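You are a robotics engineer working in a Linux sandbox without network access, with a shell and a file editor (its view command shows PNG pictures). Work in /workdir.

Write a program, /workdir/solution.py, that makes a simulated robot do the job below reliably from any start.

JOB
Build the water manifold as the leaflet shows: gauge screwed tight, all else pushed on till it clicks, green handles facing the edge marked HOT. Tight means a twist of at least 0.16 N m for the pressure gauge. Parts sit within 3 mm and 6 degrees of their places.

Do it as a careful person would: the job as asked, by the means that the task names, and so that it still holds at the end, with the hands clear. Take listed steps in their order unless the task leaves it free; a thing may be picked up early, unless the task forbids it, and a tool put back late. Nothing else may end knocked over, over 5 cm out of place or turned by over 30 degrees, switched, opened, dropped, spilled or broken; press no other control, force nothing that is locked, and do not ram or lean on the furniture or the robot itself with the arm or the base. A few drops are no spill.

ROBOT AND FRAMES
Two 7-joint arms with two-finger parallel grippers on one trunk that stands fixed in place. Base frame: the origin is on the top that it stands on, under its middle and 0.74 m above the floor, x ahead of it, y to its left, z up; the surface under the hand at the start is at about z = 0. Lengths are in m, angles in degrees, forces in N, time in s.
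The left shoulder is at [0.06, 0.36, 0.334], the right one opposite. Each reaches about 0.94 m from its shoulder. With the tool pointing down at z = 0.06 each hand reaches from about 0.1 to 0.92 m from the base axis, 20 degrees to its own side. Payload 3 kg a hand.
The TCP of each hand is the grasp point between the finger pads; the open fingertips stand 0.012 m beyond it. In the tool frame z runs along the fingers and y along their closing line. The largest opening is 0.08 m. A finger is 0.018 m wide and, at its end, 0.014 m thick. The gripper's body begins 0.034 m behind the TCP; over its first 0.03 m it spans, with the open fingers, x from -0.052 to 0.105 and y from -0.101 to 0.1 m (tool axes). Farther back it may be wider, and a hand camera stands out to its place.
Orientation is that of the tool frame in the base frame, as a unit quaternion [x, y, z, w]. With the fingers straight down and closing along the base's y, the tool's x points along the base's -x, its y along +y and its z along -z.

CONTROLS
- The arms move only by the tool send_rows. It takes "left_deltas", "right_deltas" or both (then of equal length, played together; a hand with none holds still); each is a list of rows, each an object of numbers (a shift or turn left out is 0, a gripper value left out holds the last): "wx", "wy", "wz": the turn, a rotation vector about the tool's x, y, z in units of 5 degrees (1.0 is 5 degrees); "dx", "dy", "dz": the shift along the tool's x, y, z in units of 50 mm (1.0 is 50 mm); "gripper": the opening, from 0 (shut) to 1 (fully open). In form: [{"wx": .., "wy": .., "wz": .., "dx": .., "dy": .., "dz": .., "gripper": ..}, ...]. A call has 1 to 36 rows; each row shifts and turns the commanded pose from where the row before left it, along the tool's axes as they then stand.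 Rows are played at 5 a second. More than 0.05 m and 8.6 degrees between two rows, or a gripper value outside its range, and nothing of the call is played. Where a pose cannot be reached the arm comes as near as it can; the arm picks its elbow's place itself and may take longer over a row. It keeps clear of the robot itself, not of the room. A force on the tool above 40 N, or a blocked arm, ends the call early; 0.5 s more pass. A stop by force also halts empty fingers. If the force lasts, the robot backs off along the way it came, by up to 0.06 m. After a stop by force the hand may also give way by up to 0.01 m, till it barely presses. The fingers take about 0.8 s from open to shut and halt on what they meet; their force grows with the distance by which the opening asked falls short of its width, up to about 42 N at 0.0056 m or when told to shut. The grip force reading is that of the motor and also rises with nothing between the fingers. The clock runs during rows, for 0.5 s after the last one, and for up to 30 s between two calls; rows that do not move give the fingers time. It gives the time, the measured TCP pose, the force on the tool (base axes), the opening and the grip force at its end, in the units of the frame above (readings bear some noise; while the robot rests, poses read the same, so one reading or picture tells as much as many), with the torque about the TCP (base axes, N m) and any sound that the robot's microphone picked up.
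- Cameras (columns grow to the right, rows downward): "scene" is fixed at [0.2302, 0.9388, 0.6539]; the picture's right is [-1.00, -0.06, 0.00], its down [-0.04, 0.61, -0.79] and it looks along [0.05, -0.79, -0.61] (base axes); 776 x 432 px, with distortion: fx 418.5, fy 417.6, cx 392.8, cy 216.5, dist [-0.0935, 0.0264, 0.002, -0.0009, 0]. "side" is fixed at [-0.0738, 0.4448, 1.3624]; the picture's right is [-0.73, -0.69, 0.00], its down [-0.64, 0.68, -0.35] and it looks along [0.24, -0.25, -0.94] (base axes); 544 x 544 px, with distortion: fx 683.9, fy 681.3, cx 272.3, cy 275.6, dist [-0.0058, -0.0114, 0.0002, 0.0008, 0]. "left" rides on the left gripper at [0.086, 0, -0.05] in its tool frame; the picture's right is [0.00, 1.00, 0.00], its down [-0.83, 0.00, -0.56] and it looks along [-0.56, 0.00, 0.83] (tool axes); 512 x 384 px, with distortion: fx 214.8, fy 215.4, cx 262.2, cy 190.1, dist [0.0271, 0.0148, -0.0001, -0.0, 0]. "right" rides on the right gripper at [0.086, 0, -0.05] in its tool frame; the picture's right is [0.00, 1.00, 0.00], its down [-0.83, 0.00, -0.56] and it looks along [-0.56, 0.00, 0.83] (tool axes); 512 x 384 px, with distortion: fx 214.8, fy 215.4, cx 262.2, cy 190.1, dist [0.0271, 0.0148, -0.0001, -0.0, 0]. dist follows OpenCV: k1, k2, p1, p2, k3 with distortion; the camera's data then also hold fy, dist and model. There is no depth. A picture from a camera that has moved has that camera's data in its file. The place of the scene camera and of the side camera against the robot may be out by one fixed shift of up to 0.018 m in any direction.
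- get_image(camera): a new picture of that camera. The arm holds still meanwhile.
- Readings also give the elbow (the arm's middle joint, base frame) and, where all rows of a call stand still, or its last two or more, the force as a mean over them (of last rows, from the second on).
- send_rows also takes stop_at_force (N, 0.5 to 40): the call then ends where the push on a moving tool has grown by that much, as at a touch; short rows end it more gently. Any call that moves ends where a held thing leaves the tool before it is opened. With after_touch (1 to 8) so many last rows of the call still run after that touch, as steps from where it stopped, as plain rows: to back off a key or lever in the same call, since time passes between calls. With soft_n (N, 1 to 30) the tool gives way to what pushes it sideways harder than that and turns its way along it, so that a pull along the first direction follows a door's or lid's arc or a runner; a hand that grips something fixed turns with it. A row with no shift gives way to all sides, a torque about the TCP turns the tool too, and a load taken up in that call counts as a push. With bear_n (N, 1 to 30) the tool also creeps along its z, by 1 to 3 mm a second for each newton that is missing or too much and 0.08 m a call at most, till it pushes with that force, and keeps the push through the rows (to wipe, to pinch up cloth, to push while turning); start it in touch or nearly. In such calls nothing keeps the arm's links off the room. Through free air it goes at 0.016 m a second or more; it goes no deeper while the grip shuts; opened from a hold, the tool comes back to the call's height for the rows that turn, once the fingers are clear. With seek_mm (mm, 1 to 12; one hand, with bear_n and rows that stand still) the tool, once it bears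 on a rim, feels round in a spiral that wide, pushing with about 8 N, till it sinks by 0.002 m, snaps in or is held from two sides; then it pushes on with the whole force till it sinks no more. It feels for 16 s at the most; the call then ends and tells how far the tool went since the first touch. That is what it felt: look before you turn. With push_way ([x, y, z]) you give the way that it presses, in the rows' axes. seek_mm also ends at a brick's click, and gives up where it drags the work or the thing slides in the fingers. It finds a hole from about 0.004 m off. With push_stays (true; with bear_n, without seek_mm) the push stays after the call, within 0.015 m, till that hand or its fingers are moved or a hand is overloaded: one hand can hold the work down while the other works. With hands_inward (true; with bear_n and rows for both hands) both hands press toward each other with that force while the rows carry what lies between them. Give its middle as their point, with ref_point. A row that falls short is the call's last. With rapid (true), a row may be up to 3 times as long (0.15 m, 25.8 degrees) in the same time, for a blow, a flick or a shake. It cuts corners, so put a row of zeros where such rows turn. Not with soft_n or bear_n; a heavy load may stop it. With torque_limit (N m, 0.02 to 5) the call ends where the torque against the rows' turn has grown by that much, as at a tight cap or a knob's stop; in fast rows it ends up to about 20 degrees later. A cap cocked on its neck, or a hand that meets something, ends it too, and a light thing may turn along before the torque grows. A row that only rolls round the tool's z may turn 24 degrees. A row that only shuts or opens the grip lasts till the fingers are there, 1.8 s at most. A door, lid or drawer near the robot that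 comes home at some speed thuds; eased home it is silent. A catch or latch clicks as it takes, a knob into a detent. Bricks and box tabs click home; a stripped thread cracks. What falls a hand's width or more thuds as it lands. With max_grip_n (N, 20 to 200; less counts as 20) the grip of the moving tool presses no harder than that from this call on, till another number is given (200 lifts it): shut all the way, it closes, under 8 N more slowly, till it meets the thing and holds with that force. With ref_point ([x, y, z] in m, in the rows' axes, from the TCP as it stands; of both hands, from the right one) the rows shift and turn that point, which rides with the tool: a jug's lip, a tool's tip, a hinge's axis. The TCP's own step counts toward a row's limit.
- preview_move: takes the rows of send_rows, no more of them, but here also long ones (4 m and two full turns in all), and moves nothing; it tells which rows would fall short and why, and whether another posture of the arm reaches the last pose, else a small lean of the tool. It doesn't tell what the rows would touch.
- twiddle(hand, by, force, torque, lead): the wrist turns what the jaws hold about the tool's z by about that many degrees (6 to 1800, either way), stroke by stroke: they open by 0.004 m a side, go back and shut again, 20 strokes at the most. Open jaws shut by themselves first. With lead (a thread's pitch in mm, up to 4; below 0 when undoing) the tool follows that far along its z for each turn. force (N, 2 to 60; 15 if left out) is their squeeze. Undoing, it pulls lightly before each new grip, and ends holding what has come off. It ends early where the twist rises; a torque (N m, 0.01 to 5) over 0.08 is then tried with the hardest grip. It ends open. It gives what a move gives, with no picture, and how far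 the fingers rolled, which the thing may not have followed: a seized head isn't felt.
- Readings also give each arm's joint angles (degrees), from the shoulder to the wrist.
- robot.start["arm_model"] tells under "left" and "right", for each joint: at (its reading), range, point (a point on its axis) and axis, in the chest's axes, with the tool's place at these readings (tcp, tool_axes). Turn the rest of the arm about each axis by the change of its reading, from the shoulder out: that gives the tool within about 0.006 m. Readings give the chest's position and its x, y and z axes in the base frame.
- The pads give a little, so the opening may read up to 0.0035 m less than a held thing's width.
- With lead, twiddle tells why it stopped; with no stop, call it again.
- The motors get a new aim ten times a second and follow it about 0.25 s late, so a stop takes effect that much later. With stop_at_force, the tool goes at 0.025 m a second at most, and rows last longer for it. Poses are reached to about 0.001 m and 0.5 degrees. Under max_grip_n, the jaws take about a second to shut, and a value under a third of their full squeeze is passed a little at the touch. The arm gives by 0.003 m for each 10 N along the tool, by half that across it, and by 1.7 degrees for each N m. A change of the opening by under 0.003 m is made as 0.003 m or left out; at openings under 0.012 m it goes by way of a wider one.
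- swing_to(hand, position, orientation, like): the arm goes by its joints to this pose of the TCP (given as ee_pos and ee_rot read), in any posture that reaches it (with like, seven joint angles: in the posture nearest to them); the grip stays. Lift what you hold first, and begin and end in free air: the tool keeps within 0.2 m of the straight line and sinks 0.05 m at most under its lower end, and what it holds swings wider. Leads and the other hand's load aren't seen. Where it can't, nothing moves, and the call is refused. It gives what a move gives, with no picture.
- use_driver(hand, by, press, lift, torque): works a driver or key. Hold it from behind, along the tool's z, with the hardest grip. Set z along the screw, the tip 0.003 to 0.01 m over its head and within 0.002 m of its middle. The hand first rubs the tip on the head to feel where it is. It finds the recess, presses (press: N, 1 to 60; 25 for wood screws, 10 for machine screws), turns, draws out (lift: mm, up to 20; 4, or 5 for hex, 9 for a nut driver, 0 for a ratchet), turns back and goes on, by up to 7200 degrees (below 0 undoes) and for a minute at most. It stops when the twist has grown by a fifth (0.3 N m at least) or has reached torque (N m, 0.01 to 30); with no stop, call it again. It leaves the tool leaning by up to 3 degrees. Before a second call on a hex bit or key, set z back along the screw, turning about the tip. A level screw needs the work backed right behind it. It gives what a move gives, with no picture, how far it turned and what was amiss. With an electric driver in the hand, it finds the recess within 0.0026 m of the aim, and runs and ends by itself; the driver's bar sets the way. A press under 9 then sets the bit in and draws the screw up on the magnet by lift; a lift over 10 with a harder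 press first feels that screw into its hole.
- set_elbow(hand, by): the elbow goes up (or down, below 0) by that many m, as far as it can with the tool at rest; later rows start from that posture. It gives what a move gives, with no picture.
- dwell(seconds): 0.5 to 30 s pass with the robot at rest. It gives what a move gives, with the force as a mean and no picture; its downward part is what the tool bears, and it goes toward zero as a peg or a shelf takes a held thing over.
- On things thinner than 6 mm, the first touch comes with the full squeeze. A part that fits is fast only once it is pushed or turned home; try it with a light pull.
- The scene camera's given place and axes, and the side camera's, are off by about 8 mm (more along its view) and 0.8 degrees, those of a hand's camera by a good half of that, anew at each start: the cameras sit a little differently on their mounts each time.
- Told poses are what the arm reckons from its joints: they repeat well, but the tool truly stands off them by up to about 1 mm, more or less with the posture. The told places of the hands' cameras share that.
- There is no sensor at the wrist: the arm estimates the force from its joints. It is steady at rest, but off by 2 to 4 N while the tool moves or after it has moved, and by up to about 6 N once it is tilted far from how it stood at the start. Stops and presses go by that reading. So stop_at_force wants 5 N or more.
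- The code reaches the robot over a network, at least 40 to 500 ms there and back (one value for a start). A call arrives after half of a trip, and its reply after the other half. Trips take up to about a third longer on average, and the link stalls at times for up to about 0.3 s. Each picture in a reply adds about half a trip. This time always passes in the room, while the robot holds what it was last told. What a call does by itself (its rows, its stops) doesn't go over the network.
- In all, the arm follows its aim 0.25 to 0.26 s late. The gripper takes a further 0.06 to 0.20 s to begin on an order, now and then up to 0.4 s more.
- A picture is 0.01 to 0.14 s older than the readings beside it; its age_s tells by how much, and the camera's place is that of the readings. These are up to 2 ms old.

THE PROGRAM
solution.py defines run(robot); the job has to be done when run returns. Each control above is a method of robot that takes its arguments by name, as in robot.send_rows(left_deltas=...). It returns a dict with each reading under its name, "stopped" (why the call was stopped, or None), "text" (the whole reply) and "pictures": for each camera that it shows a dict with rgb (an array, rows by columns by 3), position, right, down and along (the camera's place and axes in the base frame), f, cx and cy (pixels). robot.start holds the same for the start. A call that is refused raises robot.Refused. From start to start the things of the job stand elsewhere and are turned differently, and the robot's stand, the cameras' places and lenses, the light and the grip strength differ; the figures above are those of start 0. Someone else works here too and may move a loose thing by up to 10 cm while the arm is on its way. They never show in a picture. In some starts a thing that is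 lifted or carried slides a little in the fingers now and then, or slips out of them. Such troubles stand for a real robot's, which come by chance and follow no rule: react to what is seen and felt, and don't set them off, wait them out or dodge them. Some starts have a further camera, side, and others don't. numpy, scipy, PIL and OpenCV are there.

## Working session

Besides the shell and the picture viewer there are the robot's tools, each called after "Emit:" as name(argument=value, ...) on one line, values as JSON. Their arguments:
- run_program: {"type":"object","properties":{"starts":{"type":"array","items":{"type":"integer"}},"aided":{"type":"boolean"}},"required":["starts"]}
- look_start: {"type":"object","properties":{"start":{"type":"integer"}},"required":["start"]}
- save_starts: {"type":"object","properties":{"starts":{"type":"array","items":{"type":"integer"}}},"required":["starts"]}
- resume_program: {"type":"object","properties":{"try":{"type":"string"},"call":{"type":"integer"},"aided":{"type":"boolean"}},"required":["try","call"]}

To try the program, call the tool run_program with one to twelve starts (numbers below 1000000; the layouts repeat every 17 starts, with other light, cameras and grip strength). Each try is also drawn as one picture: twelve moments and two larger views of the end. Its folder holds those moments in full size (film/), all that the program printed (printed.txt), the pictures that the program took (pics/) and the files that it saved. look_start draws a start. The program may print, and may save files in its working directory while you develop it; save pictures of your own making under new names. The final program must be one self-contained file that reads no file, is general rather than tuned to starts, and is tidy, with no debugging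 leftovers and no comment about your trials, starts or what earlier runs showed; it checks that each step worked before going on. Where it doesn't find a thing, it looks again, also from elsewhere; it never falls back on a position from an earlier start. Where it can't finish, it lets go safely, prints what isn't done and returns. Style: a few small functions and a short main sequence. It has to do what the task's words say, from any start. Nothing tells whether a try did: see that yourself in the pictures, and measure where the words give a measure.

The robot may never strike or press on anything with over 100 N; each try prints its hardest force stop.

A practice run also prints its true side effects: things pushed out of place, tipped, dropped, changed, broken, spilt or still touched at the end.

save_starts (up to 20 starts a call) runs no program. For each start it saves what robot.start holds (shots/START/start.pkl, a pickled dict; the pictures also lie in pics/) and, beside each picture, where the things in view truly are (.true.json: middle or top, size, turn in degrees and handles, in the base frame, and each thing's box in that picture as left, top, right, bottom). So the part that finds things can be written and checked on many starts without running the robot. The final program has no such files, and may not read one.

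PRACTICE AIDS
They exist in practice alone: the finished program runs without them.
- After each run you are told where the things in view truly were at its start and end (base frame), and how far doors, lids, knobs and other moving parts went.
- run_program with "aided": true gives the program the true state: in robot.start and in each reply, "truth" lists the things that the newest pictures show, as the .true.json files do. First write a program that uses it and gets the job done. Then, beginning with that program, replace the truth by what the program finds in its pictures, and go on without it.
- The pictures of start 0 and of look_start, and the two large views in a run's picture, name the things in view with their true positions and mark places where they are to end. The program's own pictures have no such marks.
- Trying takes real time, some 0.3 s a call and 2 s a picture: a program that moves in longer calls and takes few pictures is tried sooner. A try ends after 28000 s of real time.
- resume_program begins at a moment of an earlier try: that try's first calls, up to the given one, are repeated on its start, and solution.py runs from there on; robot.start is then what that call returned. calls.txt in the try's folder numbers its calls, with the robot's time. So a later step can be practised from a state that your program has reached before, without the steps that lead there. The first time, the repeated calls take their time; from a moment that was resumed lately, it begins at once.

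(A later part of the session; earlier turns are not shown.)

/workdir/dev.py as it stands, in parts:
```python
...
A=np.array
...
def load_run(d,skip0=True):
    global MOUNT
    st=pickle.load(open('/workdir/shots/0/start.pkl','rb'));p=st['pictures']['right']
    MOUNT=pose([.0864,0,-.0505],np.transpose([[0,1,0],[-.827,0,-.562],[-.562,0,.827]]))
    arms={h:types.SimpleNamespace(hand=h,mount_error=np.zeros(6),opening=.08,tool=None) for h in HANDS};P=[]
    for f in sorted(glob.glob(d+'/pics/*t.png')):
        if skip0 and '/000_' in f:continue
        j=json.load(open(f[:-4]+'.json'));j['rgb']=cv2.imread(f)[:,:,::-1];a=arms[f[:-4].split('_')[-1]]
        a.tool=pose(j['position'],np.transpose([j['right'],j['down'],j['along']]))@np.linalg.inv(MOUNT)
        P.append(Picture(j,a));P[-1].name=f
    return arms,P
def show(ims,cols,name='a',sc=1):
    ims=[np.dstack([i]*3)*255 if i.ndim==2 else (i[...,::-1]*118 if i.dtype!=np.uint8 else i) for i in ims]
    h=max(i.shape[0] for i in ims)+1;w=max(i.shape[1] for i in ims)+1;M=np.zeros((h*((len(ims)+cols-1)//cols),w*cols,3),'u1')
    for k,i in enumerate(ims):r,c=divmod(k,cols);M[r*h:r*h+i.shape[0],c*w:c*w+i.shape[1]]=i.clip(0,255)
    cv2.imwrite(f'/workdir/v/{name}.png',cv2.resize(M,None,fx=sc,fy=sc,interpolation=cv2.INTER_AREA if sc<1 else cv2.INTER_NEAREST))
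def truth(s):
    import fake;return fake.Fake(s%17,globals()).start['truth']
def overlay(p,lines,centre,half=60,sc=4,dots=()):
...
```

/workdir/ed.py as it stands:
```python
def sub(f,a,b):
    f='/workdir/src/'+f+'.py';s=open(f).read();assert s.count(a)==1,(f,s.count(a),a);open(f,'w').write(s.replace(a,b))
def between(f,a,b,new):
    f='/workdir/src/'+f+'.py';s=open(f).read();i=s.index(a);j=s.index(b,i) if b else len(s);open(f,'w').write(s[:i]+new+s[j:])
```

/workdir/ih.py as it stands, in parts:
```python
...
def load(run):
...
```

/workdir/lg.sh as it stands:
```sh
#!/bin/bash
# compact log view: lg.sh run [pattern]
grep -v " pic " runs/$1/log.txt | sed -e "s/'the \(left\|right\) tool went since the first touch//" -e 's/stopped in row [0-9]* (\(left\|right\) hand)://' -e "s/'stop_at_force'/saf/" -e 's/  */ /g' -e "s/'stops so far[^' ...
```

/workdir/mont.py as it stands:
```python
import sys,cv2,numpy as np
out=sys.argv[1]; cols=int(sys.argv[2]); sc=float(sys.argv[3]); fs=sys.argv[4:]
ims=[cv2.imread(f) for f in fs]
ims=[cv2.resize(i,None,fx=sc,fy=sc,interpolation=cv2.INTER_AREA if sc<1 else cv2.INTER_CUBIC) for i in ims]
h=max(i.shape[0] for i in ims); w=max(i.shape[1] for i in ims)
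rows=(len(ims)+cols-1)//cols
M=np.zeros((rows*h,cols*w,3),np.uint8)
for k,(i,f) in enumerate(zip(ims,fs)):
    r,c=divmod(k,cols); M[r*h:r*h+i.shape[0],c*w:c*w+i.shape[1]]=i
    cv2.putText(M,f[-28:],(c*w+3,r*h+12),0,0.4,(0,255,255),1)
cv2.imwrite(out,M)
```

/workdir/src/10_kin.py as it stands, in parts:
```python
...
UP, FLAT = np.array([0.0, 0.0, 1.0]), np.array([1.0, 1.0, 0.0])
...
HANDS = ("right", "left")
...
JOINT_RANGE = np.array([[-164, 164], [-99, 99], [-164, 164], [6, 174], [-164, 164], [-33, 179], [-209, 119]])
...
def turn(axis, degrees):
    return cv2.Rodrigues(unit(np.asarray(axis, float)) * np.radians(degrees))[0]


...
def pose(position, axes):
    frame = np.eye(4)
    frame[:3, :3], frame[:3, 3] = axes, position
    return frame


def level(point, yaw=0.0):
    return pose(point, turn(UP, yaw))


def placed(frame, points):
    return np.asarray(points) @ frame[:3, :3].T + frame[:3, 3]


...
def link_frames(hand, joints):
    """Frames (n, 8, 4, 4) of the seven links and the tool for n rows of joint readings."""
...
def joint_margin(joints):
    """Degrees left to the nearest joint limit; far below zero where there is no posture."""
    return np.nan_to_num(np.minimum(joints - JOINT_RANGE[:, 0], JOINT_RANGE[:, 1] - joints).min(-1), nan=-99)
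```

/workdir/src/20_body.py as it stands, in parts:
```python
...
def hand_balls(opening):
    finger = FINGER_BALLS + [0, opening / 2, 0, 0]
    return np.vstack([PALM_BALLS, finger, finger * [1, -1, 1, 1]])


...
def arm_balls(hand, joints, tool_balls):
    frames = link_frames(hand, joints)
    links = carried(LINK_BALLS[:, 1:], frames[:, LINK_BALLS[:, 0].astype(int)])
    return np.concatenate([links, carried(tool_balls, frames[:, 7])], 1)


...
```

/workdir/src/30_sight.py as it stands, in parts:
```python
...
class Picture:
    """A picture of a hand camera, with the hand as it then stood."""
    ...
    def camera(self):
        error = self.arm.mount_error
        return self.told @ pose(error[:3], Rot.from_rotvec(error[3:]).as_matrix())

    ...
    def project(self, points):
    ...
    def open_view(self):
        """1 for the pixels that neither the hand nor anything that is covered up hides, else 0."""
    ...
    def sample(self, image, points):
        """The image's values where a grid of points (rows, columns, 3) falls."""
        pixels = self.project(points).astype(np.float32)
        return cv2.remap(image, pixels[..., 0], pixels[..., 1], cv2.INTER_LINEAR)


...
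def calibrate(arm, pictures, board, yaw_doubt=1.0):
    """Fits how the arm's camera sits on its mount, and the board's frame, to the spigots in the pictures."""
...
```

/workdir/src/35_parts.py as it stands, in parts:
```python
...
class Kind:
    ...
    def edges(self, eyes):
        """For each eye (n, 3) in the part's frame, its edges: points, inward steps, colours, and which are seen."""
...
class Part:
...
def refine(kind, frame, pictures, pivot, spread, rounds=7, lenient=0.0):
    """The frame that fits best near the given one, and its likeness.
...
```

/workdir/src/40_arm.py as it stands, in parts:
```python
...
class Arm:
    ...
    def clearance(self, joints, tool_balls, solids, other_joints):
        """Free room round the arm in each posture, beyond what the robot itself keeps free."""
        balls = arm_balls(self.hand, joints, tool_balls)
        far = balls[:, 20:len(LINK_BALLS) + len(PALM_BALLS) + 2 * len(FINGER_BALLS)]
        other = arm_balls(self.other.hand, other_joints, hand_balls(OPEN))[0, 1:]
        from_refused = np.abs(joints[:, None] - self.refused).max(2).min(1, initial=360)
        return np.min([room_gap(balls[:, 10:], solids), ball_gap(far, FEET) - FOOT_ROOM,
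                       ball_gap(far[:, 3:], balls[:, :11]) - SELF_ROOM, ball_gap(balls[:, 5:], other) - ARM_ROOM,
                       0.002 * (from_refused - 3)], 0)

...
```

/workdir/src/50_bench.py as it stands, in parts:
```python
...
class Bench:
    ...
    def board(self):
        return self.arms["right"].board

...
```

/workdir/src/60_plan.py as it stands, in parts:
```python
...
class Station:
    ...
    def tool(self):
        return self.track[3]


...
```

Emit:
run_program(starts=[4], aided=true)

```text
start 4: the program ran to its end; ended at 44 s after 39 calls; force stops 0; side effects: none; picture: runs/019_start4/film.png
truly, at the start (base frame, m): copper hammer arrestor middle [0.235, -0.195, 0.053], turned -98.0 degrees; green-handled valve middle [0.145, 0.018, 0.03], turned -81.0 degrees; red pipe stub middle [0.23, 0.58, 0.05], turned -90.0 degrees; brass end stop middle [0.23, 0.459, 0.015], turned -110.0 degrees; green-handled valve middle [0.216, -0.117, 0.03], turned -88.0 degrees; red pipe stub middle [0.285, 0.53, 0.05], turned -90.0 degrees; green-handled valve middle [0.239, -0.07, 0.03], turned -103.0 degrees; red pipe stub middle [0.34, 0.58, 0.05], turned -90.0 degrees; brass end stop middle [0.295, 0.431, 0.015], turned -83.0 degrees; copper hammer arrestor middle [0.3, -0.195, 0.053], turned -98.0 degrees; green-handled valve middle [0.31, -0.133, 0.03], turned -86.0 degrees; blue pipe stub middle [0.23, 0.53, 0.05], turned -90.0 degrees; green-handled valve middle [0.403, -0.05, 0.03], turned -77.0 degrees; blue pipe stub middle [0.285, 0.58, 0.05], turned -90.0 degrees; green-handled valve middle [0.303, -0.063, 0.03], turned -68.0 degrees; blue pipe stub middle [0.34, 0.53, 0.05], turned -90.0 degrees
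truly, at the end (base frame, m): copper hammer arrestor middle [0.235, -0.195, 0.053], turned -98.0 degrees; green-handled valve middle [0.145, 0.018, 0.03], turned -81.0 degrees; red pipe stub middle [0.23, 0.58, 0.05], turned -91.0 degrees; brass end stop middle [0.23, 0.459, 0.015], turned -110.0 degrees; green-handled valve middle [0.216, -0.117, 0.03], turned -88.0 degrees; red pipe stub middle [0.285, 0.53, 0.05], turned -90.0 degrees; green-handled valve middle [0.239, -0.07, 0.03], turned -103.0 degrees; red pipe stub middle [0.34, 0.58, 0.05], turned -90.0 degrees; brass end stop middle [0.295, 0.431, 0.015], turned -83.0 degrees; copper hammer arrestor middle [0.3, -0.195, 0.053], turned -98.0 degrees; green-handled valve middle [0.31, -0.133, 0.03], turned -86.0 degrees; blue pipe stub middle [0.23, 0.53, 0.05], turned -90.0 degrees; green-handled valve middle [0.403, -0.05, 0.03], turned -77.0 degrees; blue pipe stub middle [0.285, 0.58, 0.05], turned -90.0 degrees; green-handled valve middle [0.303, -0.063, 0.03], turned -68.0 degrees; blue pipe stub middle [0.34, 0.53, 0.05], turned -90.0 degrees
ing moved
l OK  [ 26 -60 -83 165 -75  63 -41] like [ 20. -39. -75. 167. -61.  44. -49.] 
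elbow [15.1, -31.8, -68.6, 167.9, -53.6, 37.9, -53.6]
elbow [19.6, -38.5, -74.4, 166.9, -60.8, 43.8, -48.9]
elbow [21.0, -41.4, -76.2, 166.5, -63.2, 46.3, -47.4]
l OK  [ 20 -53 -77 166 -68  56 -42] like [ 19. -50. -76. 166. -66.  54. -43.] 
l OK  [ 26 -60 -83 165 -75  63 -41]  [ 10. -27. -62. 169. -46.  34. -59.] 
l OK  [  0 -35 -50 135 -30  70 -35] like [ -2. -34. -49. 135. -29.  69. -36.] 
l OK  [ 26 -50 -70 150 -75  63 -41] like [ 24. -47. -69. 150. -73.  60. -42.] 
l OK  [ 26 -50 -80 150 -75  63 -41] like [ 25. -47. -80. 150. -74.  60. -42.] 
l OK  [ 26 -50 -90 150 -75  63 -41] like [ 26. -48. -90. 150. -74.  61. -42.] 
l OK  [  26  -50 -100  150  -75   63  -41] like [  27.  -48. -101.  150.  -73.   61.  -42.] 
l OK  [  0 -35 -50 135 -30  70 -35] like [ -1. -34. -49. 135. -29.  70. -36.] 
l OK  [ 26 -50 -70 158 -75  63 -41] like [ 24. -47. -69. 158. -73.  60. -42.] 
l OK  [ 26 -50 -80 158 -75  63 -41] like [ 25. -47. -79. 158. -73.  60. -42.] 
l OK  [ 26 -50 -90 158 -75  63 -41] like [ 26. -47. -90. 158. -73.  60. -42.] 
l OK  [  26  -50 -100  158  -75   63  -41] like [  26.  -47. -100.  158.  -74.   61.  -42.] 
l OK  [  0 -35 -50 135 -30  70 -35] like [ -1. -34. -49. 135. -29.  69. -36.] 
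l OK  [ 26 -50 -70 162 -75  63 -41] like [ 27. -51. -71. 162. -76.  64. -41.] 
l OK  [ 26 -50 -80 162 -75  63 -41] like [ 25. -47. -79. 162. -73.  60. -42.] 
l OK  [ 26 -50 -90 162 -75  63 -41] like [ 26. -47. -90. 162. -74.  60. -42.] 
l REF [  26  -50 -100  162  -75   63  -41] like it found no way there; nothing moved
l OK  [  0 -35 -50 135 -30  70 -35] like [ -1. -34. -49. 135. -29.  70. -36.] 
l OK  [ 26 -50 -70 165 -75  63 -41] like [ 24. -47. -68. 165. -73.  60. -42.] 
l REF [ 26 -50 -80 165 -75  63 -41] like it found no way there; nothing moved
l REF [ 26 -50 -90 165 -75  63 -41] like it found no way there; nothing moved
l REF [  26  -50 -100  165  -75   63  -41] like it found no way there; nothing moved
l OK  [  0 -35 -50 135 -30  70 -35] like [ -2. -34. -49. 135. -29.  69. -36.] 
l REF [ 26 -50 -70 168 -75  63 -41] like it found no way there; nothing moved
l REF [ 26 -50 -80 168 -75  63 -41] like it found no way there; nothing moved
l REF [ 26 -50 -90 168 -75  63 -41] like it found no way there; nothing moved
l REF [  26  -50 -100  168  -75   63  -41] like it found no way there; nothing moved
l OK  [  0 -35 -50 135 -30  70 -35] like [ -2. -34. -49. 135. -29.  69. -36.]
```

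```bash
cd /workdir && head -12 runs/019_start4/printed.txt; cat > t.py <<'E'
from dev import *
def rep(j,h='left'):
    B=arm_balls(h,A([j]),hand_balls(.08))[0];L=LINK_BALLS[:,0].astype(int);LL=np.r_[L,[6]*(len(B)-len(L))]
    d=norm(B[:,None,:3]-B[None,:,:3],axis=-1)-B[:,None,3]-B[None,:,3];F=link_frames(h,A([j]))[0]
    return ' '.join('%d%d:%3.0f'%(u,v,1e3*d[LL==u][:,LL==v].min()) for u,v in((0,4),(0,5),(0,6),(1,4),(1,5),(1,6)))+' tcp %s wr %s l7 %s'%(F[7,:3,3].round(3),F[5,:3,3].round(3),F[6,:3,3].round(3))
for q4,q3 in((150,-100),(158,-100),(162,-90),(162,-100),(165,-70),(165,-80),(165,-90),(168,-70)):print(q4,q3,rep([26,-50,q3,q4,-75,63,-41]))
E
python3 t.py
```

```text
l OK  [ -6 -37 -44 160 -39  44 -40] like [ -5. -38. -45. 160. -40.  44. -40.] 
l OK  [ 10 -49 -64 166 -58  54 -40] like [ 10. -49. -64. 166. -58.  54. -40.] 
l OK  [ 20 -53 -77 166 -68  56 -42] like [ 19. -50. -76. 166. -66.  53. -43.] 
l REF [ 26 -60 -83 165 -75  63 -41] like it found no way there; nothing moved
PREV every row is in reach
[20.9, -41.0, -76.0, 166.4, -62.9, 46.0, -47.8] None [0.301, 0.5609, 0.138] [0.301 0.56  0.138]
l REF [ 26 -60 -83 165 -75  63 -41] like it found no way there; nothing moved
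l OK  [ 26 -60 -83 165 -75  63 -41] like [ 20. -39. -75. 167. -61.  44. -49.] 
elbow [15.1, -31.8, -68.6, 167.9, -53.6, 37.9, -53.6]
elbow [19.6, -38.5, -74.4, 166.9, -60.8, 43.8, -48.9]
elbow [21.0, -41.4, -76.2, 166.5, -63.2, 46.3, -47.4]
l OK  [ 20 -53 -77 166 -68  56 -42] like [ 19. -50. -76. 166. -66.  54. -43.] 
150 -100 04:227 05:257 06:218 14:123 15:164 16:193 tcp [0.201 0.702 0.083] wr [0.158 0.691 0.304] l7 [0.242 0.711 0.286]
158 -100 04:203 05:209 06:158 14:102 15:120 16:153 tcp [0.206 0.626 0.067] wr [0.167 0.64  0.288] l7 [0.252 0.648 0.268]
162 -90 04:191 05:196 06:150 14: 89 15: 97 16:130 tcp [0.247 0.6   0.099] wr [0.199 0.603 0.319] l7 [0.285 0.599 0.302]
162 -100 04:191 05:184 06:128 14: 90 15: 98 16:134 tcp [0.206 0.588 0.061] wr [0.169 0.613 0.282] l7 [0.254 0.616 0.26 ]
165 -70 04:181 05:177 06:170 14: 83 15: 86 16:117 tcp [0.314 0.571 0.169] wr [0.243 0.544 0.381] l7 [0.326 0.52  0.37 ]
165 -80 04:182 05:179 06:149 14: 80 15: 82 16:116 tcp [0.279 0.576 0.13 ] wr [0.222 0.567 0.347] l7 [0.308 0.552 0.333]
165 -90 04:182 05:179 06:128 14: 80 15: 80 16:117 tcp [0.242 0.572 0.092] wr [0.198 0.584 0.312] l7 [0.284 0.576 0.295]
168 -70 04:172 05:160 06:147 14: 73 15: 70 16:104 tcp [0.304 0.548 0.156] wr [0.237 0.528 0.37 ] l7 [0.32  0.5   0.357]
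```

```bash
cd /workdir && python3 - <<'E'
from ed import *
sub('10_kin','''    """Degrees left to the nearest joint limit; far below zero where there is no posture."""
    return np.nan_to_num(np.minimum(joints - JOINT_RANGE[:, 0], JOINT_RANGE[:, 1] - joints).min(-1), nan=-99)
''','''    """Degrees left till a joint's limit, or till the forearm folds onto the shoulder; -99 where there is no posture."""
    to_limit = np.minimum(joints - JOINT_RANGE[:, 0], JOINT_RANGE[:, 1] - joints).min(-1)
    return np.nan_to_num(np.minimum(to_limit, 178 - joints[..., 3] - 0.15 * np.abs(joints[..., 2])), nan=-99)
''')
sub('40_arm','0.002 * (from_refused - 3)], 0)','0.002 * (from_refused - 5), 0.01 * joint_margin(joints)], 0)')
E
sed -i 's/opening=.08,tool=None)/opening=.08,tool=None,load=None)/' dev.py; ls runs/018_start4/pics/*t.png | head -30; cat ih.py ih2.py
```

```text
runs/018_start4/pics/000_left.png
runs/018_start4/pics/000_right.png
runs/018_start4/pics/003_right.png
runs/018_start4/pics/006_right.png
runs/018_start4/pics/008_right.png
runs/018_start4/pics/011_right.png
runs/018_start4/pics/016_right.png
runs/018_start4/pics/021_right.png
runs/018_start4/pics/026_right.png
runs/018_start4/pics/030_right.png
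runs/018_start4/pics/032_right.png
runs/018_start4/pics/035_right.png
runs/018_start4/pics/038_left.png
runs/018_start4/pics/041_left.png
runs/018_start4/pics/044_left.png
runs/018_start4/pics/047_left.png
runs/018_start4/pics/049_left.png
runs/018_start4/pics/052_left.png
runs/018_start4/pics/055_left.png
runs/018_start4/pics/057_left.png
runs/018_start4/pics/059_left.png
runs/018_start4/pics/063_left.png
runs/018_start4/pics/084_left.png
runs/018_start4/pics/086_left.png
runs/018_start4/pics/088_left.png
runs/018_start4/pics/091_left.png
runs/018_start4/pics/094_left.png
runs/018_start4/pics/097_left.png
runs/018_start4/pics/099_left.png
runs/018_start4/pics/1009_left.png
"""collect in-hand pictures with true poses from aided runs"""
from dev import *
import re,os
def load(run):
    d='runs/'+run;arms,P=load_run(d)
    if not os.path.exists(d+'/cal.pkl'):
        b=level(A([.315,.19,0]));cal={}
        for h in HANDS:
            ps=[p for p in P[:17] if p.arm.hand==h][:7 if h=='right' else 4];cal[h]=(calibrate(arms[h],ps,b,.002),arms[h].mount_error.copy())
        pickle.dump(cal,open(d+'/cal.pkl','wb'))
    for h,(b,e) in pickle.load(open(d+'/cal.pkl','rb')).items():arms[h].mount_error=e;arms[h].board=b
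    T={n:t for n,name,t in pickle.load(open(d+'/truth.pkl','rb'))}
    w={'left':.08,'right':.08};mv='';last=None
    for l in open(d+'/log.txt'):
        if l.startswith('## move'):mv=l[8:].strip()
        m=re.match(r'(\d+) (send|twid|swin) ([lr]) .* w (\S+) ',l)
        if m:w['left' if m[3]=='l' else 'right']=float(m[4])
        m=re.match(r'(\d+) pic (\d+) (\w+)',l)
        if m:
            last=P[int(m[2])-1];last.opening=w[m[3]];last.truth=T.get(int(m[1]),[]);last.move=mv;last.what=''
        m=re.match(r'## (load|hover|fitted)',l)
        if m:last.what=m[1]
    return arms,P
if __name__=='__main__':
    ims=[]
    for run in('017_start36','017_start12'):
        arms,P=load(run);L=[p for p in P if p.what=='load' and 'stub' in p.move]
        for p in L[-3:]+L[1:3]:
            ims.append(cv2.resize(cv2.imread(p.name)[150:380,200:320],None,fx=2.6,fy=2.6,interpolation=cv2.INTER_CUBIC))
    show(ims,5)
def kind_of(p):return next(k for k in KINDS if k.name in p.move)
def true_frame(p,ref=None):
    k=kind_of(p);tcp=p.tool[:3,3]
    if k is GAUGE:return level(tcp-k.grip_at*UP),0
    ts=[t for t in p.truth if all(w in t['name'] for w in k.name.split()) and np.linalg.norm(A(t['centre'])[:2]-tcp[:2])<.015]
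    if not ts:return None,0
    t=ts[0];R=turn(UP,t['yaw']-90);c=A(t['centre'])-.0055*R[:,0]*(k is VALVE)-k.length/2*UP
    return pose(c,R),t.get('tilt',0)
def model_overlay(p,k,F,half=62,sc=5):
    eye=((p.camera[:3,3]-F[:3,3])@F[:3,:3])[None];pt,inw,col,seen=k.edges(eye)
    return overlay(p,[],placed(F,[0,0,k.length*.62]),half,sc,dots=[(placed(F,pt[0][seen[0]]),(255,255,0))])
from ih import *
import collections,sys
def data(names,every=1):
    for run,d,kn,F,t in [x for x in pickle.load(open('inhand.pkl','rb')) if any(n in x[2] for n in names)][::every]:
        p=Picture.__new__(Picture);p.__dict__=d;p.rgb=p.rgb.astype(np.float32);p.colours=colour_maps(p.rgb);p.shades=cv2.GaussianBlur(np.log(p.rgb+.15),(0,0),.7)
        yield run,p,next(k for k in KINDS if k.name==kn),F,t
def pivot(p):
    y=unit(p.tool[:3,1]*[1,1,0]);return pose(p.tool[:3,3],np.transpose([np.cross(y,UP),y,UP]))
def err(p,G,F):
    piv=pivot(p);r=Rot.from_matrix(piv[:3,:3].T@G[:3,:3]@F[:3,:3].T@piv[:3,:3]).as_rotvec(degrees=True)
    return np.r_[(G[:3,3]-F[:3,3])@piv[:3,:3]*1e3,r]
def report(n,r):
    r=A(r);print(' ',n,len(r),'med',np.median(r,0).round(1),'sd',r.std(0).round(1),'max',np.abs(r-np.median(r,0)).max(0).round(1),flush=True)
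```

```bash
cd /workdir && python3 mont.py v/a.png 3 1 runs/018_start4/pics/{049,052,055,057,059,063}_left.png
```

```text
(no output)
```

View /workdir/v/a.png

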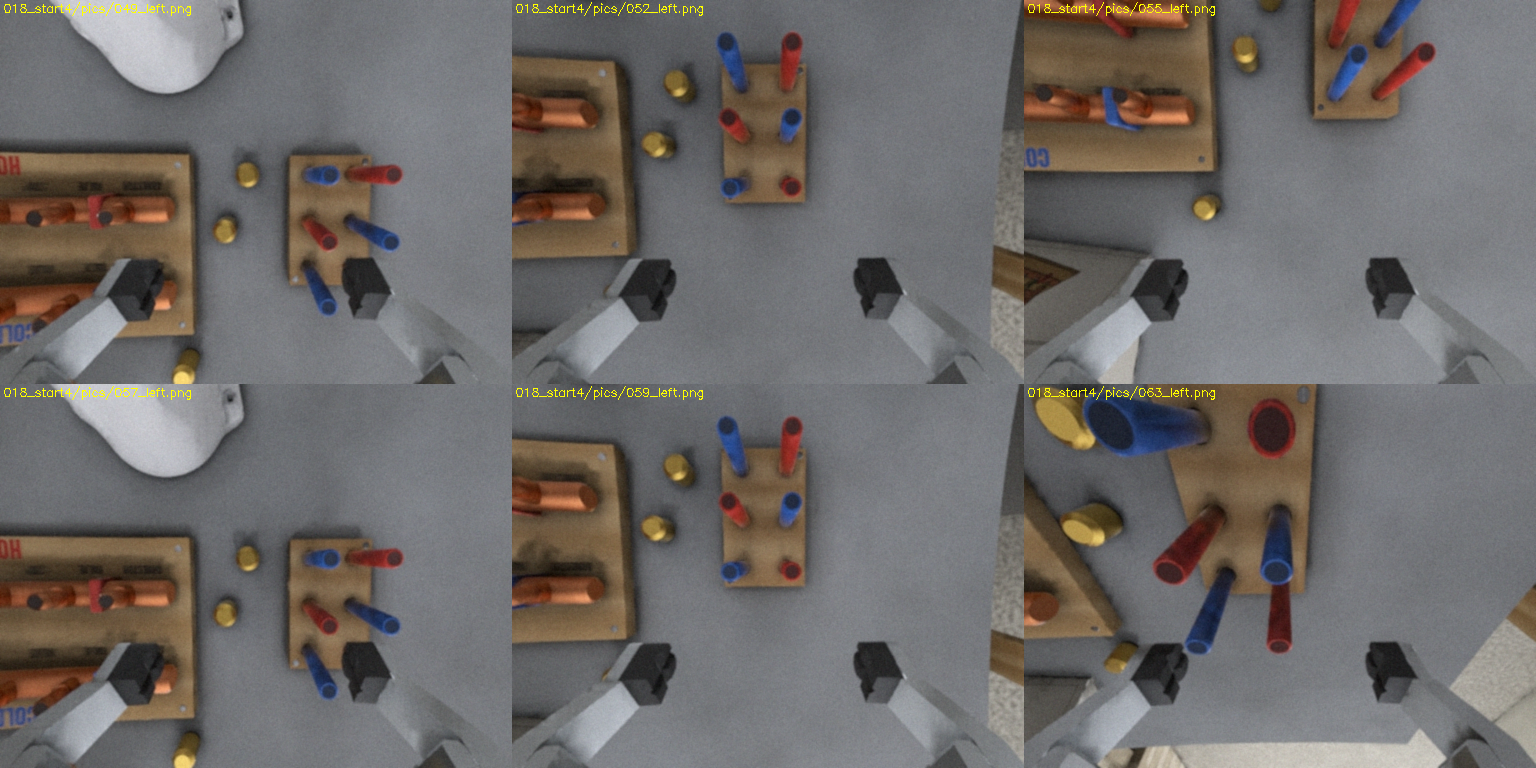

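```bash
cd /workdir && for r in 015_start4 017_start7 017_start9 017_start36 015_start2; do echo == $r; grep -n -i "slip\|left the tool\|thud\|TROUBLE\|CRASH" runs/$r/log.txt | cut -c1-230 | head -5; cat runs/$r/printed.txt | tail -3 | cut -c1-200; done; grep -il "thud" runs/*/log.txt
```

```text
== 015_start4
97:120 send r {'stop_at_force': 12}  t351 [230.  459.7  67.8] F [ 1.7 -1.8  0.1] w 0.0 27.9 ['stopped in row 3 (right hand): the held thing left the tool']
98:## TROUBLE the right hand met something
== 017_start7
30:53 swin l   t117 [487.1 -67.4 246.1] F [-0.1  0.8 -1.9] w 0.0 7.8 ['heard: thud', 'stopped (left hand): the held thing left the tool']
31:## TROUBLE stopped (left hand): the held thing left the tool; the commanded pose is now the measured one
55:    raise Trouble(reply["stopped"])
56:<run_path>.Trouble: stopped (left hand): the held thing left the tool; the commanded pose is now the measured one
74:    raise Trouble("no free way for the %s arm" % self.hand)
    raise Trouble("no free way for the %s arm" % self.hand)
<run_path>.Trouble: no free way for the left arm

== 017_start9
46:## TROUBLE the end stop is no longer there
161:## TROUBLE no room for the hand at the valve on cold port 3
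== 017_start36
436:426 send l   t862 [268.7 100.2 256.3] F [-2.1  0.  -0.6] w 0.032 0.1 ['heard: thud']
== 015_start2
runs/017_start36/log.txt
runs/017_start7/log.txt
```

```bash
cd /workdir && sed -n 90,99p runs/015_start4/log.txt | cut -c1-200; echo; sed -n 18,32p runs/017_start7/log.txt | cut -c1-200; echo; sed -n 425,442p runs/017_start36/log.txt | cut -c1-200; echo; sed -n 38,50p runs/017_start9/log.txt | cut -c1-200; ls runs/017_start7/film
```

```text
115 pic 32 right
## hover end stop 0.533 [0.23  0.459 0.   ] [0.23 0.46 0.  ] | est [229.6 459.8   0. ] 90.0 true end stop [230. 459.  15.] -110.0
116 send r   t342 [229.6 460.1  90.3] F [ 1.9 -2.4  0.7] w 0.0422 0.0 
117 send r {'stop_at_force': 12}  t346 [229.3 459.3  19.8] F [ 0.6 -1.7  1.7] w 0.0422 0.2 
118 send r  g0.00 t348 [229.5 459.3  19.9] F [ 0.9 -2.1  1.6] w 0.026 41.1 
119 pic 33 right
## load 0.469 [0.424 0.445 1.233] [ 0.    -7.948  0.   ] TRUE [0.8 0.  0. ]  [0.027, 0.027, 0.03] {'tilt': 0, 'foot_top_z': [0.0, 0.03]}
120 send r {'stop_at_force': 12}  t351 [230.  459.7  67.8] F [ 1.7 -1.8  0.1] w 0.0 27.9 ['stopped in row 3 (right hand): the held thing left the tool']
## TROUBLE the right hand met something
cpu 39

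## move left gauge on cold port 6
42 send l  g0.83 t98 [375.5 560.2 191.6] F [-1.4  1.  -0.8] w 0.066 0.0 
46 pic 17 left
## hover gauge 0.373 [ 0.369 -0.194  0.008] [ 0.37  -0.194  0.008] | est [ 370.4 -193.7    8. ] 90.0 true arrestor [ 300. -195.   53.] -98.0
47 send l   t105 [ 370.3 -193.4  101. ] F [-1.   0.4 -0.6] w 0.066 0.0 
48 send l {'stop_at_force': 12}  t108 [ 370.6 -193.8   45.6] F [-0.9  0.9 -0.4] w 0.066 0.0 
49 send l  g0.00 t110 [ 370.6 -193.8   45.9] F [-0.8  1.2 -0.4] w 0.0492 35.5 
50 pic 18 left
## load 0.322 [-0.012  0.422 -0.29 ] [ 0.    -0.553  0.   ]
51 send l {'stop_at_force': 12}  t114 [ 370.5 -193.6  100.9] F [-0.8  0.3 -2.2] w 0.0492 35.9 
52 pic 19 left
## load 0.426 [ 0.625  0.621 -0.254] [ 0.    -1.568  0.   ]
53 swin l   t117 [487.1 -67.4 246.1] F [-0.1  0.8 -1.9] w 0.0 7.8 ['heard: thud', 'stopped (left hand): the held thing left the tool']
## TROUBLE stopped (left hand): the held thing left the tool; the commanded pose is now the measured one
54 send l  g1.00 t119 [486.8 -67.9 245.8] F [-0.3  1.  -1.7] w 0.0796 0.1 

416 pic 104 left
## load 0.404 [ 1.962 -0.449 -1.066] [ 0.    -5.618  0.   ] TRUE [-0.9  0.3 -0.4]  tilt 0
419 pic 105 left
## load 0.414 [ 2.939  0.552 -0.068] [ 0.    -6.628 -0.   ] TRUE [ 3.8 -0.1 -1. ]  tilt 3
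420 send l {'stop_at_force': 12}  t838 [267.1 103.2 209.4] F [-0.6  2.3 -0.2] w 0.0151 40.4 
421 send l {'stop_at_force': 8}  t840 [267.4 102.6 205.8] F [-2.  -0.8 -1.1] w 0.0151 39.7 ['stopped in row 4 (left hand): FORCE']
422 send l {'bear_n': 30, 'seek_mm': 4}  t857 [267.4 102.2 205.2] F [-3.   1.2  7.4] w 0.0151 39.8 ['the left tool went since the first touch: [0.0, -0.0009, -0.0007]']
423 send l {'stop_at_force': 35}  t860 [269.2  99.8 204.6] F [-1.1 -1.6  4.5] w 0.0151 40.1 ['stopped in row 8 (left hand): the force on the tool passed its limit at 44 N (the readings are from after 
## pushed False [ 1.869 -3.619 18.502]
424 send l   t860 [269.1 100.1 207.3] F [-2.1 -1.1 -0.6] w 0.0151 40.1 
425 send l  g0.40 t862 [269.2 100.1 207.3] F [-2.1 -1.1 -0.6] w 0.032 0.1 
426 send l   t862 [268.7 100.2 256.3] F [-2.1  0.  -0.6] w 0.032 0.1 ['heard: thud']
427 pic 106 left
## fitted red stub on hot port 5 0.018
cpu 89

59 send l  g0.92 t238 [363.1  45.2 106.6] F [ 2.7 -0.9 -1.1] w 0.0738 0.0 
60 send l   t239 [362.5  45.4 146.4] F [ 2.1  1.2 -0.6] w 0.0738 0.1 
61 pic 21 left
## fitted gauge on cold port 6 0.387
## move left end stop on cold port 5
62 send l  g0.52 t243 [362.5  45.4 146.4] F [ 2.3  1.5 -0.6] w 0.0417 0.0 
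66 pic 22 left
## hover end stop 0.0 [0.393 0.433 0.   ] [0.392 0.433 0.   ] | est [391.8 433.3   0. ] 90.0 true end stop [298. 436.  15.] -75.0
## TROUBLE the end stop is no longer there
67 send l   t252 [392.7 431.9 150.6] F [ 2.2 -0.8 -1. ] w 0.0417 0.1 
70 pic 23 right
72 pic 24 right
74 pic 25 right
00_0s.png
01_16s.png
02_23s.png
03_35s.png
04_46s.png
05_51s.png
06_62s.png
07_67s.png
08_104s.png
09_117s.png
10_125s.png
11_140s.png
```

```bash
cd /workdir && cat > sv.py <<'E'
"""survey data: pictures + calibration + true parts"""
from dev import *
import os,fake
def true_parts(s):
    out=[]
    for t in truth(s):
        k=next(k for k in KINDS if all(w in t['name'] for w in k.name.split()));R=turn(UP,t['yaw']-90)
        out.append(Part(k,pose(A(t['centre'])*[1,1,0]-.0055*R[:,0]*(k is VALVE),R)))
    return out+[Part(GAUGE,level(A([.37,-.195,.008])))]
def survey_data(run):
    d='runs/'+run;s=int(run.split('start')[1])
    fs=sorted([f for f in glob.glob(d+'/pics/*t.png') if '/000_' not in f],key=lambda f:int(f.split('/')[-1].split('_')[0]))[:17]
    M=pose([.0864,0,-.0505],np.transpose([[0,1,0],[-.827,0,-.562],[-.562,0,.827]]))
    arms={h:types.SimpleNamespace(hand=h,mount_error=np.zeros(6),opening=.08,tool=None,load=None) for h in HANDS};P=[]
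    for f in fs:
        j=json.load(open(f[:-4]+'.json'));j['rgb']=cv2.imread(f)[:,:,::-1];a=arms[f[:-4].split('_')[-1]]
        a.tool=pose(j['position'],np.transpose([j['right'],j['down'],j['along']]))@np.linalg.inv(M)
        P.append(Picture(j,a));P[-1].name=f
    if not os.path.exists(d+'/cal2.pkl'):
        b=level(A([.315,.19,0]));cal={}
        for h in HANDS:
            ps=[p for p in P if p.arm.hand==h][:7 if h=='right' else 4];cal[h]=(calibrate(arms[h],ps,b,.002),arms[h].mount_error.copy())
        pickle.dump(cal,open(d+'/cal2.pkl','wb'))
    for h,(b,e) in pickle.load(open(d+'/cal2.pkl','rb')).items():arms[h].mount_error=e;arms[h].board=b
    return arms,P,true_parts(s)
RUNS=['014_start1','015_start2','015_start3','015_start4','015_start6','017_start12','017_start35','017_start36','017_start7','017_start8','017_start9','018_start0']+['013_start%d'%k for k in(17,18,19,20,21,22,23,24,27,32)]
if __name__=='__main__':
    for run in RUNS:
        try:arms,P,T=survey_data(run)
        except Exception as e:print(run,'ERR',e);continue
        o=run+' %d '%len(P)+''.join(p.arm.hand[0] for p in P)
        print(o,[(a.board[:2,3]*1e3).round(1) for a in arms.values()])
E
python3 sv.py
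```

```text
014_start1 17 rrrrrrrrrrlllllll [array([316.1, 190.3]), array([315.6, 190.3])]
015_start2 17 rrrrrrrrrrlllllll [array([315.3, 189.4]), array([315.6, 190. ])]
015_start3 17 rrrrrrrrrrlllllll [array([314.9, 190.6]), array([314.5, 190.5])]
015_start4 17 rrrrrrrrrrlllllll [array([315.3, 190.8]), array([314.9, 191.1])]
015_start6 17 rrrrrrrrrrlllllll [array([314.2, 189.8]), array([314.3, 189.7])]
017_start12 17 rrrrrrrrrrlllllll [array([315.2, 190.6]), array([315.1, 190.4])]
017_start35 17 rrrrrrrrrrlllllll [array([314.4, 189.8]), array([314.4, 189.6])]
017_start36 17 rrrrrrrrrrlllllll [array([315.7, 189.6]), array([315.6, 190. ])]
017_start7 17 rrrrrrrrrrlllllll [array([315.3, 190.7]), array([314.7, 191. ])]
017_start8 17 rrrrrrrrrrlllllll [array([315.8, 190.1]), array([314.4, 190.7])]
017_start9 17 rrrrrrrrrrlllllll [array([313.7, 190.3]), array([314.5, 189.5])]
018_start0 17 rrrrrrrrrrlllllll [array([315.6, 189.9]), array([315.3, 190.7])]
013_start17 16 rrrrrrrrrrllllll [array([313.9, 190. ]), array([315.1, 189.4])]
013_start18 16 rrrrrrrrrrllllll [array([315. , 190.4]), array([314. , 190.5])]
013_start19 16 rrrrrrrrrrllllll [array([314.8, 189.1]), array([314.8, 189.2])]
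013_start20 16 rrrrrrrrrrllllll [array([315.3, 190.1]), array([316. , 190.3])]
013_start21 16 rrrrrrrrrrllllll [array([314.8, 189.2]), array([314.8, 189. ])]
013_start22 16 rrrrrrrrrrllllll [array([315.2, 189.6]), array([315. , 189.5])]
013_start23 16 rrrrrrrrrrllllll [array([315.6, 190. ]), array([315.6, 190.5])]
013_start24 16 rrrrrrrrrrllllll [array([313.9, 189.9]), array([314.2, 189.9])]
013_start27 16 rrrrrrrrrrllllll [array([315.6, 189.4]), array([315.8, 189.6])]
013_start32 16 rrrrrrrrrrllllll [array([315.3, 190.3]), array([315. , 190.8])]
```

```bash
cd /workdir && cat > t.py <<'E'
from sv import *
import collections
S=collections.defaultdict(list);TOT=collections.defaultdict(list)
for run in RUNS[:12]:
    arms,P,T=survey_data(run);P=P[3:]
    for part in T:
        k=part.kind;F,sc=refine(k,part.frame,P,part.frame,[.001,.001,0,0,0,0],3);TOT[k.name].append(sc)
        for p in P:
            view=p.open_view();mid=placed(F,k.length*.7*UP)
            if p.sample(view,mid[None,None])[0,0]<.5:continue
            eyes=((p.camera[:3,3]-F[:3,3])@F[:3,:3])[None];pt,inw,col,seen=k.edges(eyes)
            pixel=norm(eyes[:,None]-pt,axis=-1,keepdims=True)/p.focal[0]
            i,o=(p.project(placed(F,pt+s*inw*1.3*pixel)).astype('f4') for s in(1,-1))
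            seen&=(cv2.remap(view,i,None,0)*cv2.remap(view,o,None,0))>0
            sh=[cv2.remap(p.shades,a,None,1)[0] for a in(i,o)];me=[cv2.remap(p.colours,a,None,1)[0,np.arange(len(col)),col] for a in(i,o)]
            c=norm(sh[0]-sh[1],axis=-1);fit=me[0]*(1-.5*me[1])*c/(c+.25)
            for n in np.flatnonzero(seen[0]):
                q=pt[0,n];rim=n<len(k.rims)
                key=(k.name,'rim' if rim else 'flank',round(q[2]*1e3,1) if rim and col[n]!=GREEN else int(q[2]*50)*20,round(np.hypot(*q[:2])*1e3,1) if col[n]!=GREEN else 0,col[n],tuple((k.rims[n,9:12]@UP).round(1)[None]) if rim and col[n]!=GREEN else '')
                S[key].append((me[0][n],me[1][n],c[n],fit[n]))
for k,v in TOT.items():print(k,np.percentile(v,[0,5,25,50,75,100]).round(2))
for key in sorted(S,key=str):
    if key[0]!='red stub' and len(S[key])>150:print(key[0],key[1],key[2],key[3],'col',key[4],[float(x) for x in key[5]],len(S[key]),np.mean(S[key],0).round(2))
E
python3 t.py
```

```text
arrestor [0.33 0.33 0.35 0.36 0.37 0.39]
valve [0.34 0.36 0.41 0.43 0.46 0.53]
red stub [0.27 0.28 0.31 0.32 0.34 0.38]
end stop [0.37 0.37 0.39 0.41 0.42 0.46]
blue stub [0.23 0.24 0.27 0.28 0.3  0.33]
gauge [0.35 0.35 0.37 0.37 0.37 0.39]
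arrestor flank 0 13.0 col 4 [] 384 [0.7  0.61 0.42 0.28]
arrestor flank 20 11.0 col 3 [] 396 [0.88 0.05 0.38 0.47]
arrestor flank 40 11.0 col 3 [] 523 [0.94 0.06 0.39 0.53]
arrestor flank 60 11.0 col 3 [] 507 [0.93 0.04 0.52 0.6 ]
arrestor flank 80 11.0 col 3 [] 366 [0.85 0.03 0.52 0.54]
arrestor rim 23.0 13.0 col 4 [0.7] 312 [0.25 0.39 0.34 0.1 ]
arrestor rim 25.0 11.0 col 3 [0.0] 334 [0.96 0.39 0.26 0.36]
arrestor rim 25.0 11.0 col 4 [0.7] 697 [0.49 0.02 0.29 0.24]
arrestor rim 3.5 13.0 col 4 [0.0] 357 [0.33 0.2  0.24 0.14]
arrestor rim 96.0 11.0 col 3 [0.4] 276 [0.53 0.02 0.46 0.33]
blue stub flank 0 8.0 col 7 [] 801 [0.01 0.   0.31 0.01]
blue stub flank 20 8.0 col 7 [] 800 [0.22 0.   0.45 0.15]
blue stub flank 40 8.0 col 7 [] 798 [0.58 0.   0.57 0.4 ]
blue stub flank 60 8.0 col 7 [] 772 [0.85 0.   0.66 0.61]
blue stub flank 80 8.0 col 7 [] 669 [0.94 0.01 0.66 0.67]
blue stub rim 0.0 8.0 col 7 [0.0] 456 [0.02 0.06 0.16 0.01]
blue stub rim 100.0 6.4 col 2 [1.0] 1074 [0.24 0.12 0.6  0.15]
blue stub rim 100.0 6.4 col 7 [1.0] 1074 [0.54 0.98 0.6  0.17]
blue stub rim 100.0 8.0 col 7 [1.0] 626 [0.73 0.   0.55 0.51]
end stop flank 0 13.0 col 4 [] 653 [0.65 0.   0.51 0.43]
end stop flank 20 13.0 col 4 [] 215 [0.88 0.   0.63 0.61]
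end stop rim 0.0 12.0 col 0 [-0.3] 421 [0.04 0.99 0.78 0.01]
end stop rim 26.0 13.0 col 4 [0.7] 813 [0.93 0.   0.54 0.62]
end stop rim 3.5 13.0 col 0 [-0.3] 423 [0.98 0.   0.53 0.66]
end stop rim 3.5 13.0 col 4 [0.0] 752 [0.64 0.   0.47 0.43]
gauge rim 26.5 25.0 col 2 [0.0] 293 [0.94 0.5  0.35 0.39]
gauge rim 46.4 23.0 col 0 [1.0] 1004 [1.   0.98 1.1  0.41]
gauge rim 46.4 25.0 col 2 [0.0] 271 [0.89 0.3  0.88 0.57]
valve flank 0 13.0 col 4 [] 1795 [0.37 0.01 0.39 0.23]
valve flank 20 13.0 col 4 [] 2366 [0.32 0.1  0.46 0.18]
valve flank 40 13.0 col 4 [] 1669 [0.08 0.04 0.58 0.06]
valve rim 0 0 col 5 [] 420 [0.83 0.09 0.64 0.53]
valve rim 20 0 col 5 [] 2096 [0.85 0.05 0.73 0.58]
valve rim 40 0 col 5 [] 956 [0.97 0.08 0.66 0.65]
valve rim 0.0 12.0 col 0 [-0.3] 1112 [0.05 0.91 0.6  0.02]
valve rim 3.5 13.0 col 0 [-0.3] 1113 [0.86 0.03 0.48 0.55]
valve rim 3.5 13.0 col 4 [0.0] 2088 [0.56 0.02 0.41 0.36]
valve rim 56.5 13.0 col 0 [0.3] 2898 [0.92 0.51 0.82 0.5 ]
valve rim 56.5 13.0 col 4 [0.0] 1979 [0.48 0.01 0.82 0.37]
valve rim 60.0 12.0 col 0 [1.0] 1511 [1.   0.86 0.97 0.44]
valve rim 60.0 8.0 col 0 [1.0] 3653 [1.   0.2  2.07 0.8 ]
valve rim 60.0 8.0 col 8 [1.0] 3653 [0.8  0.   2.07 0.72]
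```

```bash
cd /workdir && cat slides.py; python3 slides.py 2>&1 | tail -40; grep -h "## load" runs/018_start0/log.txt | cut -c1-170
```

```text
import sys,re
for r in sys.argv[1:]:
    cur=None;k=0
    for l in open(f'runs/{r}/log.txt'):
        if l.startswith('## move'):cur=l[8:].strip();k=0;prev=None
        m=re.match(r'## load (\S+) \[(.*?)\] \[(.*?)\] TRUE \[(.*?)\] (\S*) tilt (\S+)',l)
        if m:
            d=[float(x) for x in m[4].split()];k+=1
            if prev and (max(abs(a-b) for a,b in zip(d,prev))>2 or int(m[6])>2):print(r,cur,k,'prev',prev,l[8:].strip())
            prev=d
## load gauge  foot [ 1.   0.3 -0.4] mid [ 1.1  0.3 -0.4] rot [-0.2  0.2  0. ]
## load end stop SLID foot [-1.5  0.4  2.9] mid [0.2 0.2 2.8] rot [0.5 6.7 0. ]
## load end stop  foot [ 1.6 -0.2 -0.1] mid [ 1.6 -0.  -0.1] rot [-0.8 -0.   0. ] TRUE [ 0.6 -0.7 -0.6]  tilt 0
## load red stub SLID foot [ 6.   0.3 -0.3] mid [ 3.9  0.1 -0.4] rot [ 0.2 -2.4  0. ] TRUE [ 1.  -1.   0.5]  tilt 0
## load red stub SLID foot [-2.2 -0.2 -4.3] mid [-0.9 -0.3 -4.4] rot [0.1 1.5 0. ] TRUE [-2.  -1.1  0.6]  tilt 0
```

```bash
cd /workdir && python3 slides.py $(ls runs | grep "^01[4-7]") | cut -c1-220; ./lg.sh 018_start0 . 170 | sed -n '/hover end stop/,/pushed/p' | head -24; grep -n "pic" runs/018_start0/log.txt | sed -n 18,26p
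```

```text
017_start12 left red stub on hot port 5 3 prev [-0.6, -1.0, -0.7] 0.389 [ 1.304  1.082 -0.65 ] [ 0.    -5.784  0.   ] TRUE [0.  1.1 0.3]  tilt 0
017_start36 left red stub on hot port 5 3 prev [-0.9, 0.3, -0.4] 0.414 [ 2.939  0.552 -0.068] [ 0.    -6.628 -0.   ] TRUE [ 3.8 -0.1 -1. ]  tilt 3
## hover end stop 0.35 [0.468 0.411 0. ] | est [468.4 411.5 0. ] 90.0
71 send l t238 [468.1 411.2 90.4] F [-0.6 -3.1 -1.4] w 0.0415 0.0 
72 send l {saf: 12} t242 [468.1 411.6 20.2] F [-0.6 -2.8 0.5] w 0.0415 0.0 
73 send l g0.00 t243 [468.1 411.6 20.1] F [-0.4 -2.5 0.5] w 0.0262 41.9 
74 send l {saf: 12} t247 [468. 411.1 90.5] F [-2.7 -3.9 -0.5] w 0.0252 41.7 
## fit left end stop on cold port 5
83 send l {saf: 12} t261 [363.6 103.7 110.6] F [ 0.4 -3.4 -0.4] w 0.0252 42.4 
## load end stop SLID foot [-1.5 0.4 2.9] mid [0.2 0.2 2.8] rot [0.5 6.7 0. ]
85 send l {saf: 12} t263 [362.4 102.9 99.6] F [-3.2 -3.7 2.5] w 0.0252 42.0 
86 send l t264 [363.5 103.3 98.9] F [-7.4 -1.7 17.1] w 0.0252 42.3 
87 send l t265 [363. 103.6 98.2] F [-3.3 -1.5 15.2] w 0.0252 41.8 ['heard: snap']
## pushed True [-0.077 0.388 20.956]
## hover end stop 0.338 [0.266 0.434 0. ] | est [265.6 433.8 0. ] 90.0 true end stop [266. 434. 15.] -106.0 0
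96 send l t280 [265.5 433.8 90.1] F [ 0.4 1.5 -0.1] w 0.0422 0.0 
97 send l {saf: 12} t284 [265.5 434. 20.5] F [-0.6 -0.2 1.1] w 0.0422 0.0 
98 send l g0.00 t286 [265.5 433.9 20.5] F [-0.8 -0.3 1.2] w 0.0259 41.4 
99 send l {saf: 12} t289 [265.4 433.8 90. ] F [ 1.9 -1.2 -1.3] w 0.0259 41.9 
## fit left end stop on hot port 6
110 send l {saf: 12} t302 [267.5 45.7 111.1] F [ 0.3 -0.1 -1.2] w 0.0259 42.0 
## load end stop foot [ 1.6 -0.2 -0.1] mid [ 1.6 -0. -0.1] rot [-0.8 -0. 0. ] TRUE [ 0.6 -0.7 -0.6] tilt 0
112 send l {saf: 12} t304 [267.5 45.6 102.9] F [-0.7 0.4 -1.3] w 0.0259 42.3 
113 send l t306 [267.6 45.5 97.7] F [-2.1 -1.5 -0.6] w 0.0259 42.5 
114 send l t307 [267.2 45.2 91.9] F [-1.3 0.5 -1. ] w 0.0259 42.2 
115 send l t309 [266.9 45.6 84.8] F [-2.4 -0.6 -1.3] w 0.0259 42.0 
28:56 pic 18 left
30:58 pic 19 left
40:70 pic 20 left
47:82 pic 21 left
49:84 pic 22 left
59:95 pic 23 left
66:109 pic 24 left
68:111 pic 25 left
82:124 pic 26 left
```

```bash
cd /workdir && cat > ih3.py <<'E'
"""in-hand pairs from runs of the new logger"""
from sv import *
import re
def run_pics(run):
    d='runs/'+run;arms,_,_=survey_data(run)
    T={n:t for n,name,t in pickle.load(open(d+'/truth.pkl','rb'))}
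    M=pose([.0864,0,-.0505],np.transpose([[0,1,0],[-.827,0,-.562],[-.562,0,.827]]))
    files={int(f.split('/')[-1].split('_')[0]):f for f in glob.glob(d+'/pics/*t.png') if '/000_' not in f}
    order=sorted(files);w={'left':.08,'right':.08};out=[];recent=[]
    def pic(n,call,h):
        f=files[order[n-1]];j=json.load(open(f[:-4]+'.json'));j['rgb']=cv2.imread(f)[:,:,::-1];a=arms[h]
        a.tool=pose(j['position'],np.transpose([j['right'],j['down'],j['along']]))@np.linalg.inv(M);a.opening=w[h]
        p=Picture(j,a);p.name=f;p.truth=T.get(call,[]);return p
    for l in open(d+'/log.txt'):
        m=re.match(r'(\d+) (send|twid|swin) ([lr]) .* w (\S+) ',l)
        if m:w['left' if m[3]=='l' else 'right']=float(m[4])
        m=re.match(r'(\d+) pic (\d+) (\w+)',l)
        if m:recent.append((int(m[2]),int(m[1]),m[3]))
        if l.startswith('## load'):
            k=next(k for k in KINDS if k.name in l);out.append((k,[pic(*r) for r in recent[-2:]],l.strip()))
    return out
def true_frame(k,p):
    tcp=p.tool[:3,3]
    if k is GAUGE:return level(tcp-k.grip_at*UP)
    ts=[t for t in p.truth if all(w in t['name'] for w in k.name.split()) and norm(A(t['centre'])[:2]-tcp[:2])<.015]
    if not ts:return level(tcp-k.grip_at*UP)
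    t=ts[0];R=turn(UP,t['yaw']-90);return pose(A(t['centre'])-.0055*R[:,0]*(k is VALVE)-k.length/2*UP,R)
def model_overlay(p,k,F,half=62,sc=5):
    eye=((p.camera[:3,3]-F[:3,3])@F[:3,:3])[None];pt,inw,col,seen=k.edges(eye)
    return overlay(p,[],placed(F,[0,0,k.length*.62]),half,sc,dots=[(placed(F,pt[0][seen[0]]),(255,255,0))])
if __name__=='__main__':
    L=[x for x in run_pics('018_start4') if x[0] is ARRESTOR]+[x for x in run_pics('018_start0') if x[0] is RED_STUB]
    show([model_overlay(p,k,true_frame(k,p),80,2) for k,ps,l in L for p in ps],4)
    for k,ps,l in L:print(l,[p.name for p in ps])
E
python3 ih3.py
```

```text
## load arrestor SLID foot [-4.3  1.5  0.5] mid [-1.5  1.1  0.4] rot [ 0.4  3.  -0. ] TRUE [ 1.6 -0.1  0.8]  tilt 0 ['runs/018_start4/pics/561_left.png', 'runs/018_start4/pics/564_left.png']
## load arrestor SLID foot [-4.8  0.8 -0.6] mid [-2.   1.  -0.7] rot [-0.2  3.1  0. ] TRUE [-0.   0.5  0.9]  tilt 1 ['runs/018_start4/pics/596_right.png', 'runs/018_start4/pics/598_right.png']
## load red stub SLID foot [ 6.   0.3 -0.3] mid [ 3.9  0.1 -0.4] rot [ 0.2 -2.4  0. ] TRUE [ 1.  -1.   0.5]  tilt 0 ['runs/018_start0/pics/205_left.png', 'runs/018_start0/pics/207_left.png']
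## load red stub SLID foot [-2.2 -0.2 -4.3] mid [-0.9 -0.3 -4.4] rot [0.1 1.5 0. ] TRUE [-2.  -1.1  0.6]  tilt 0 ['runs/018_start0/pics/241_left.png', 'runs/018_start0/pics/243_left.png']
```

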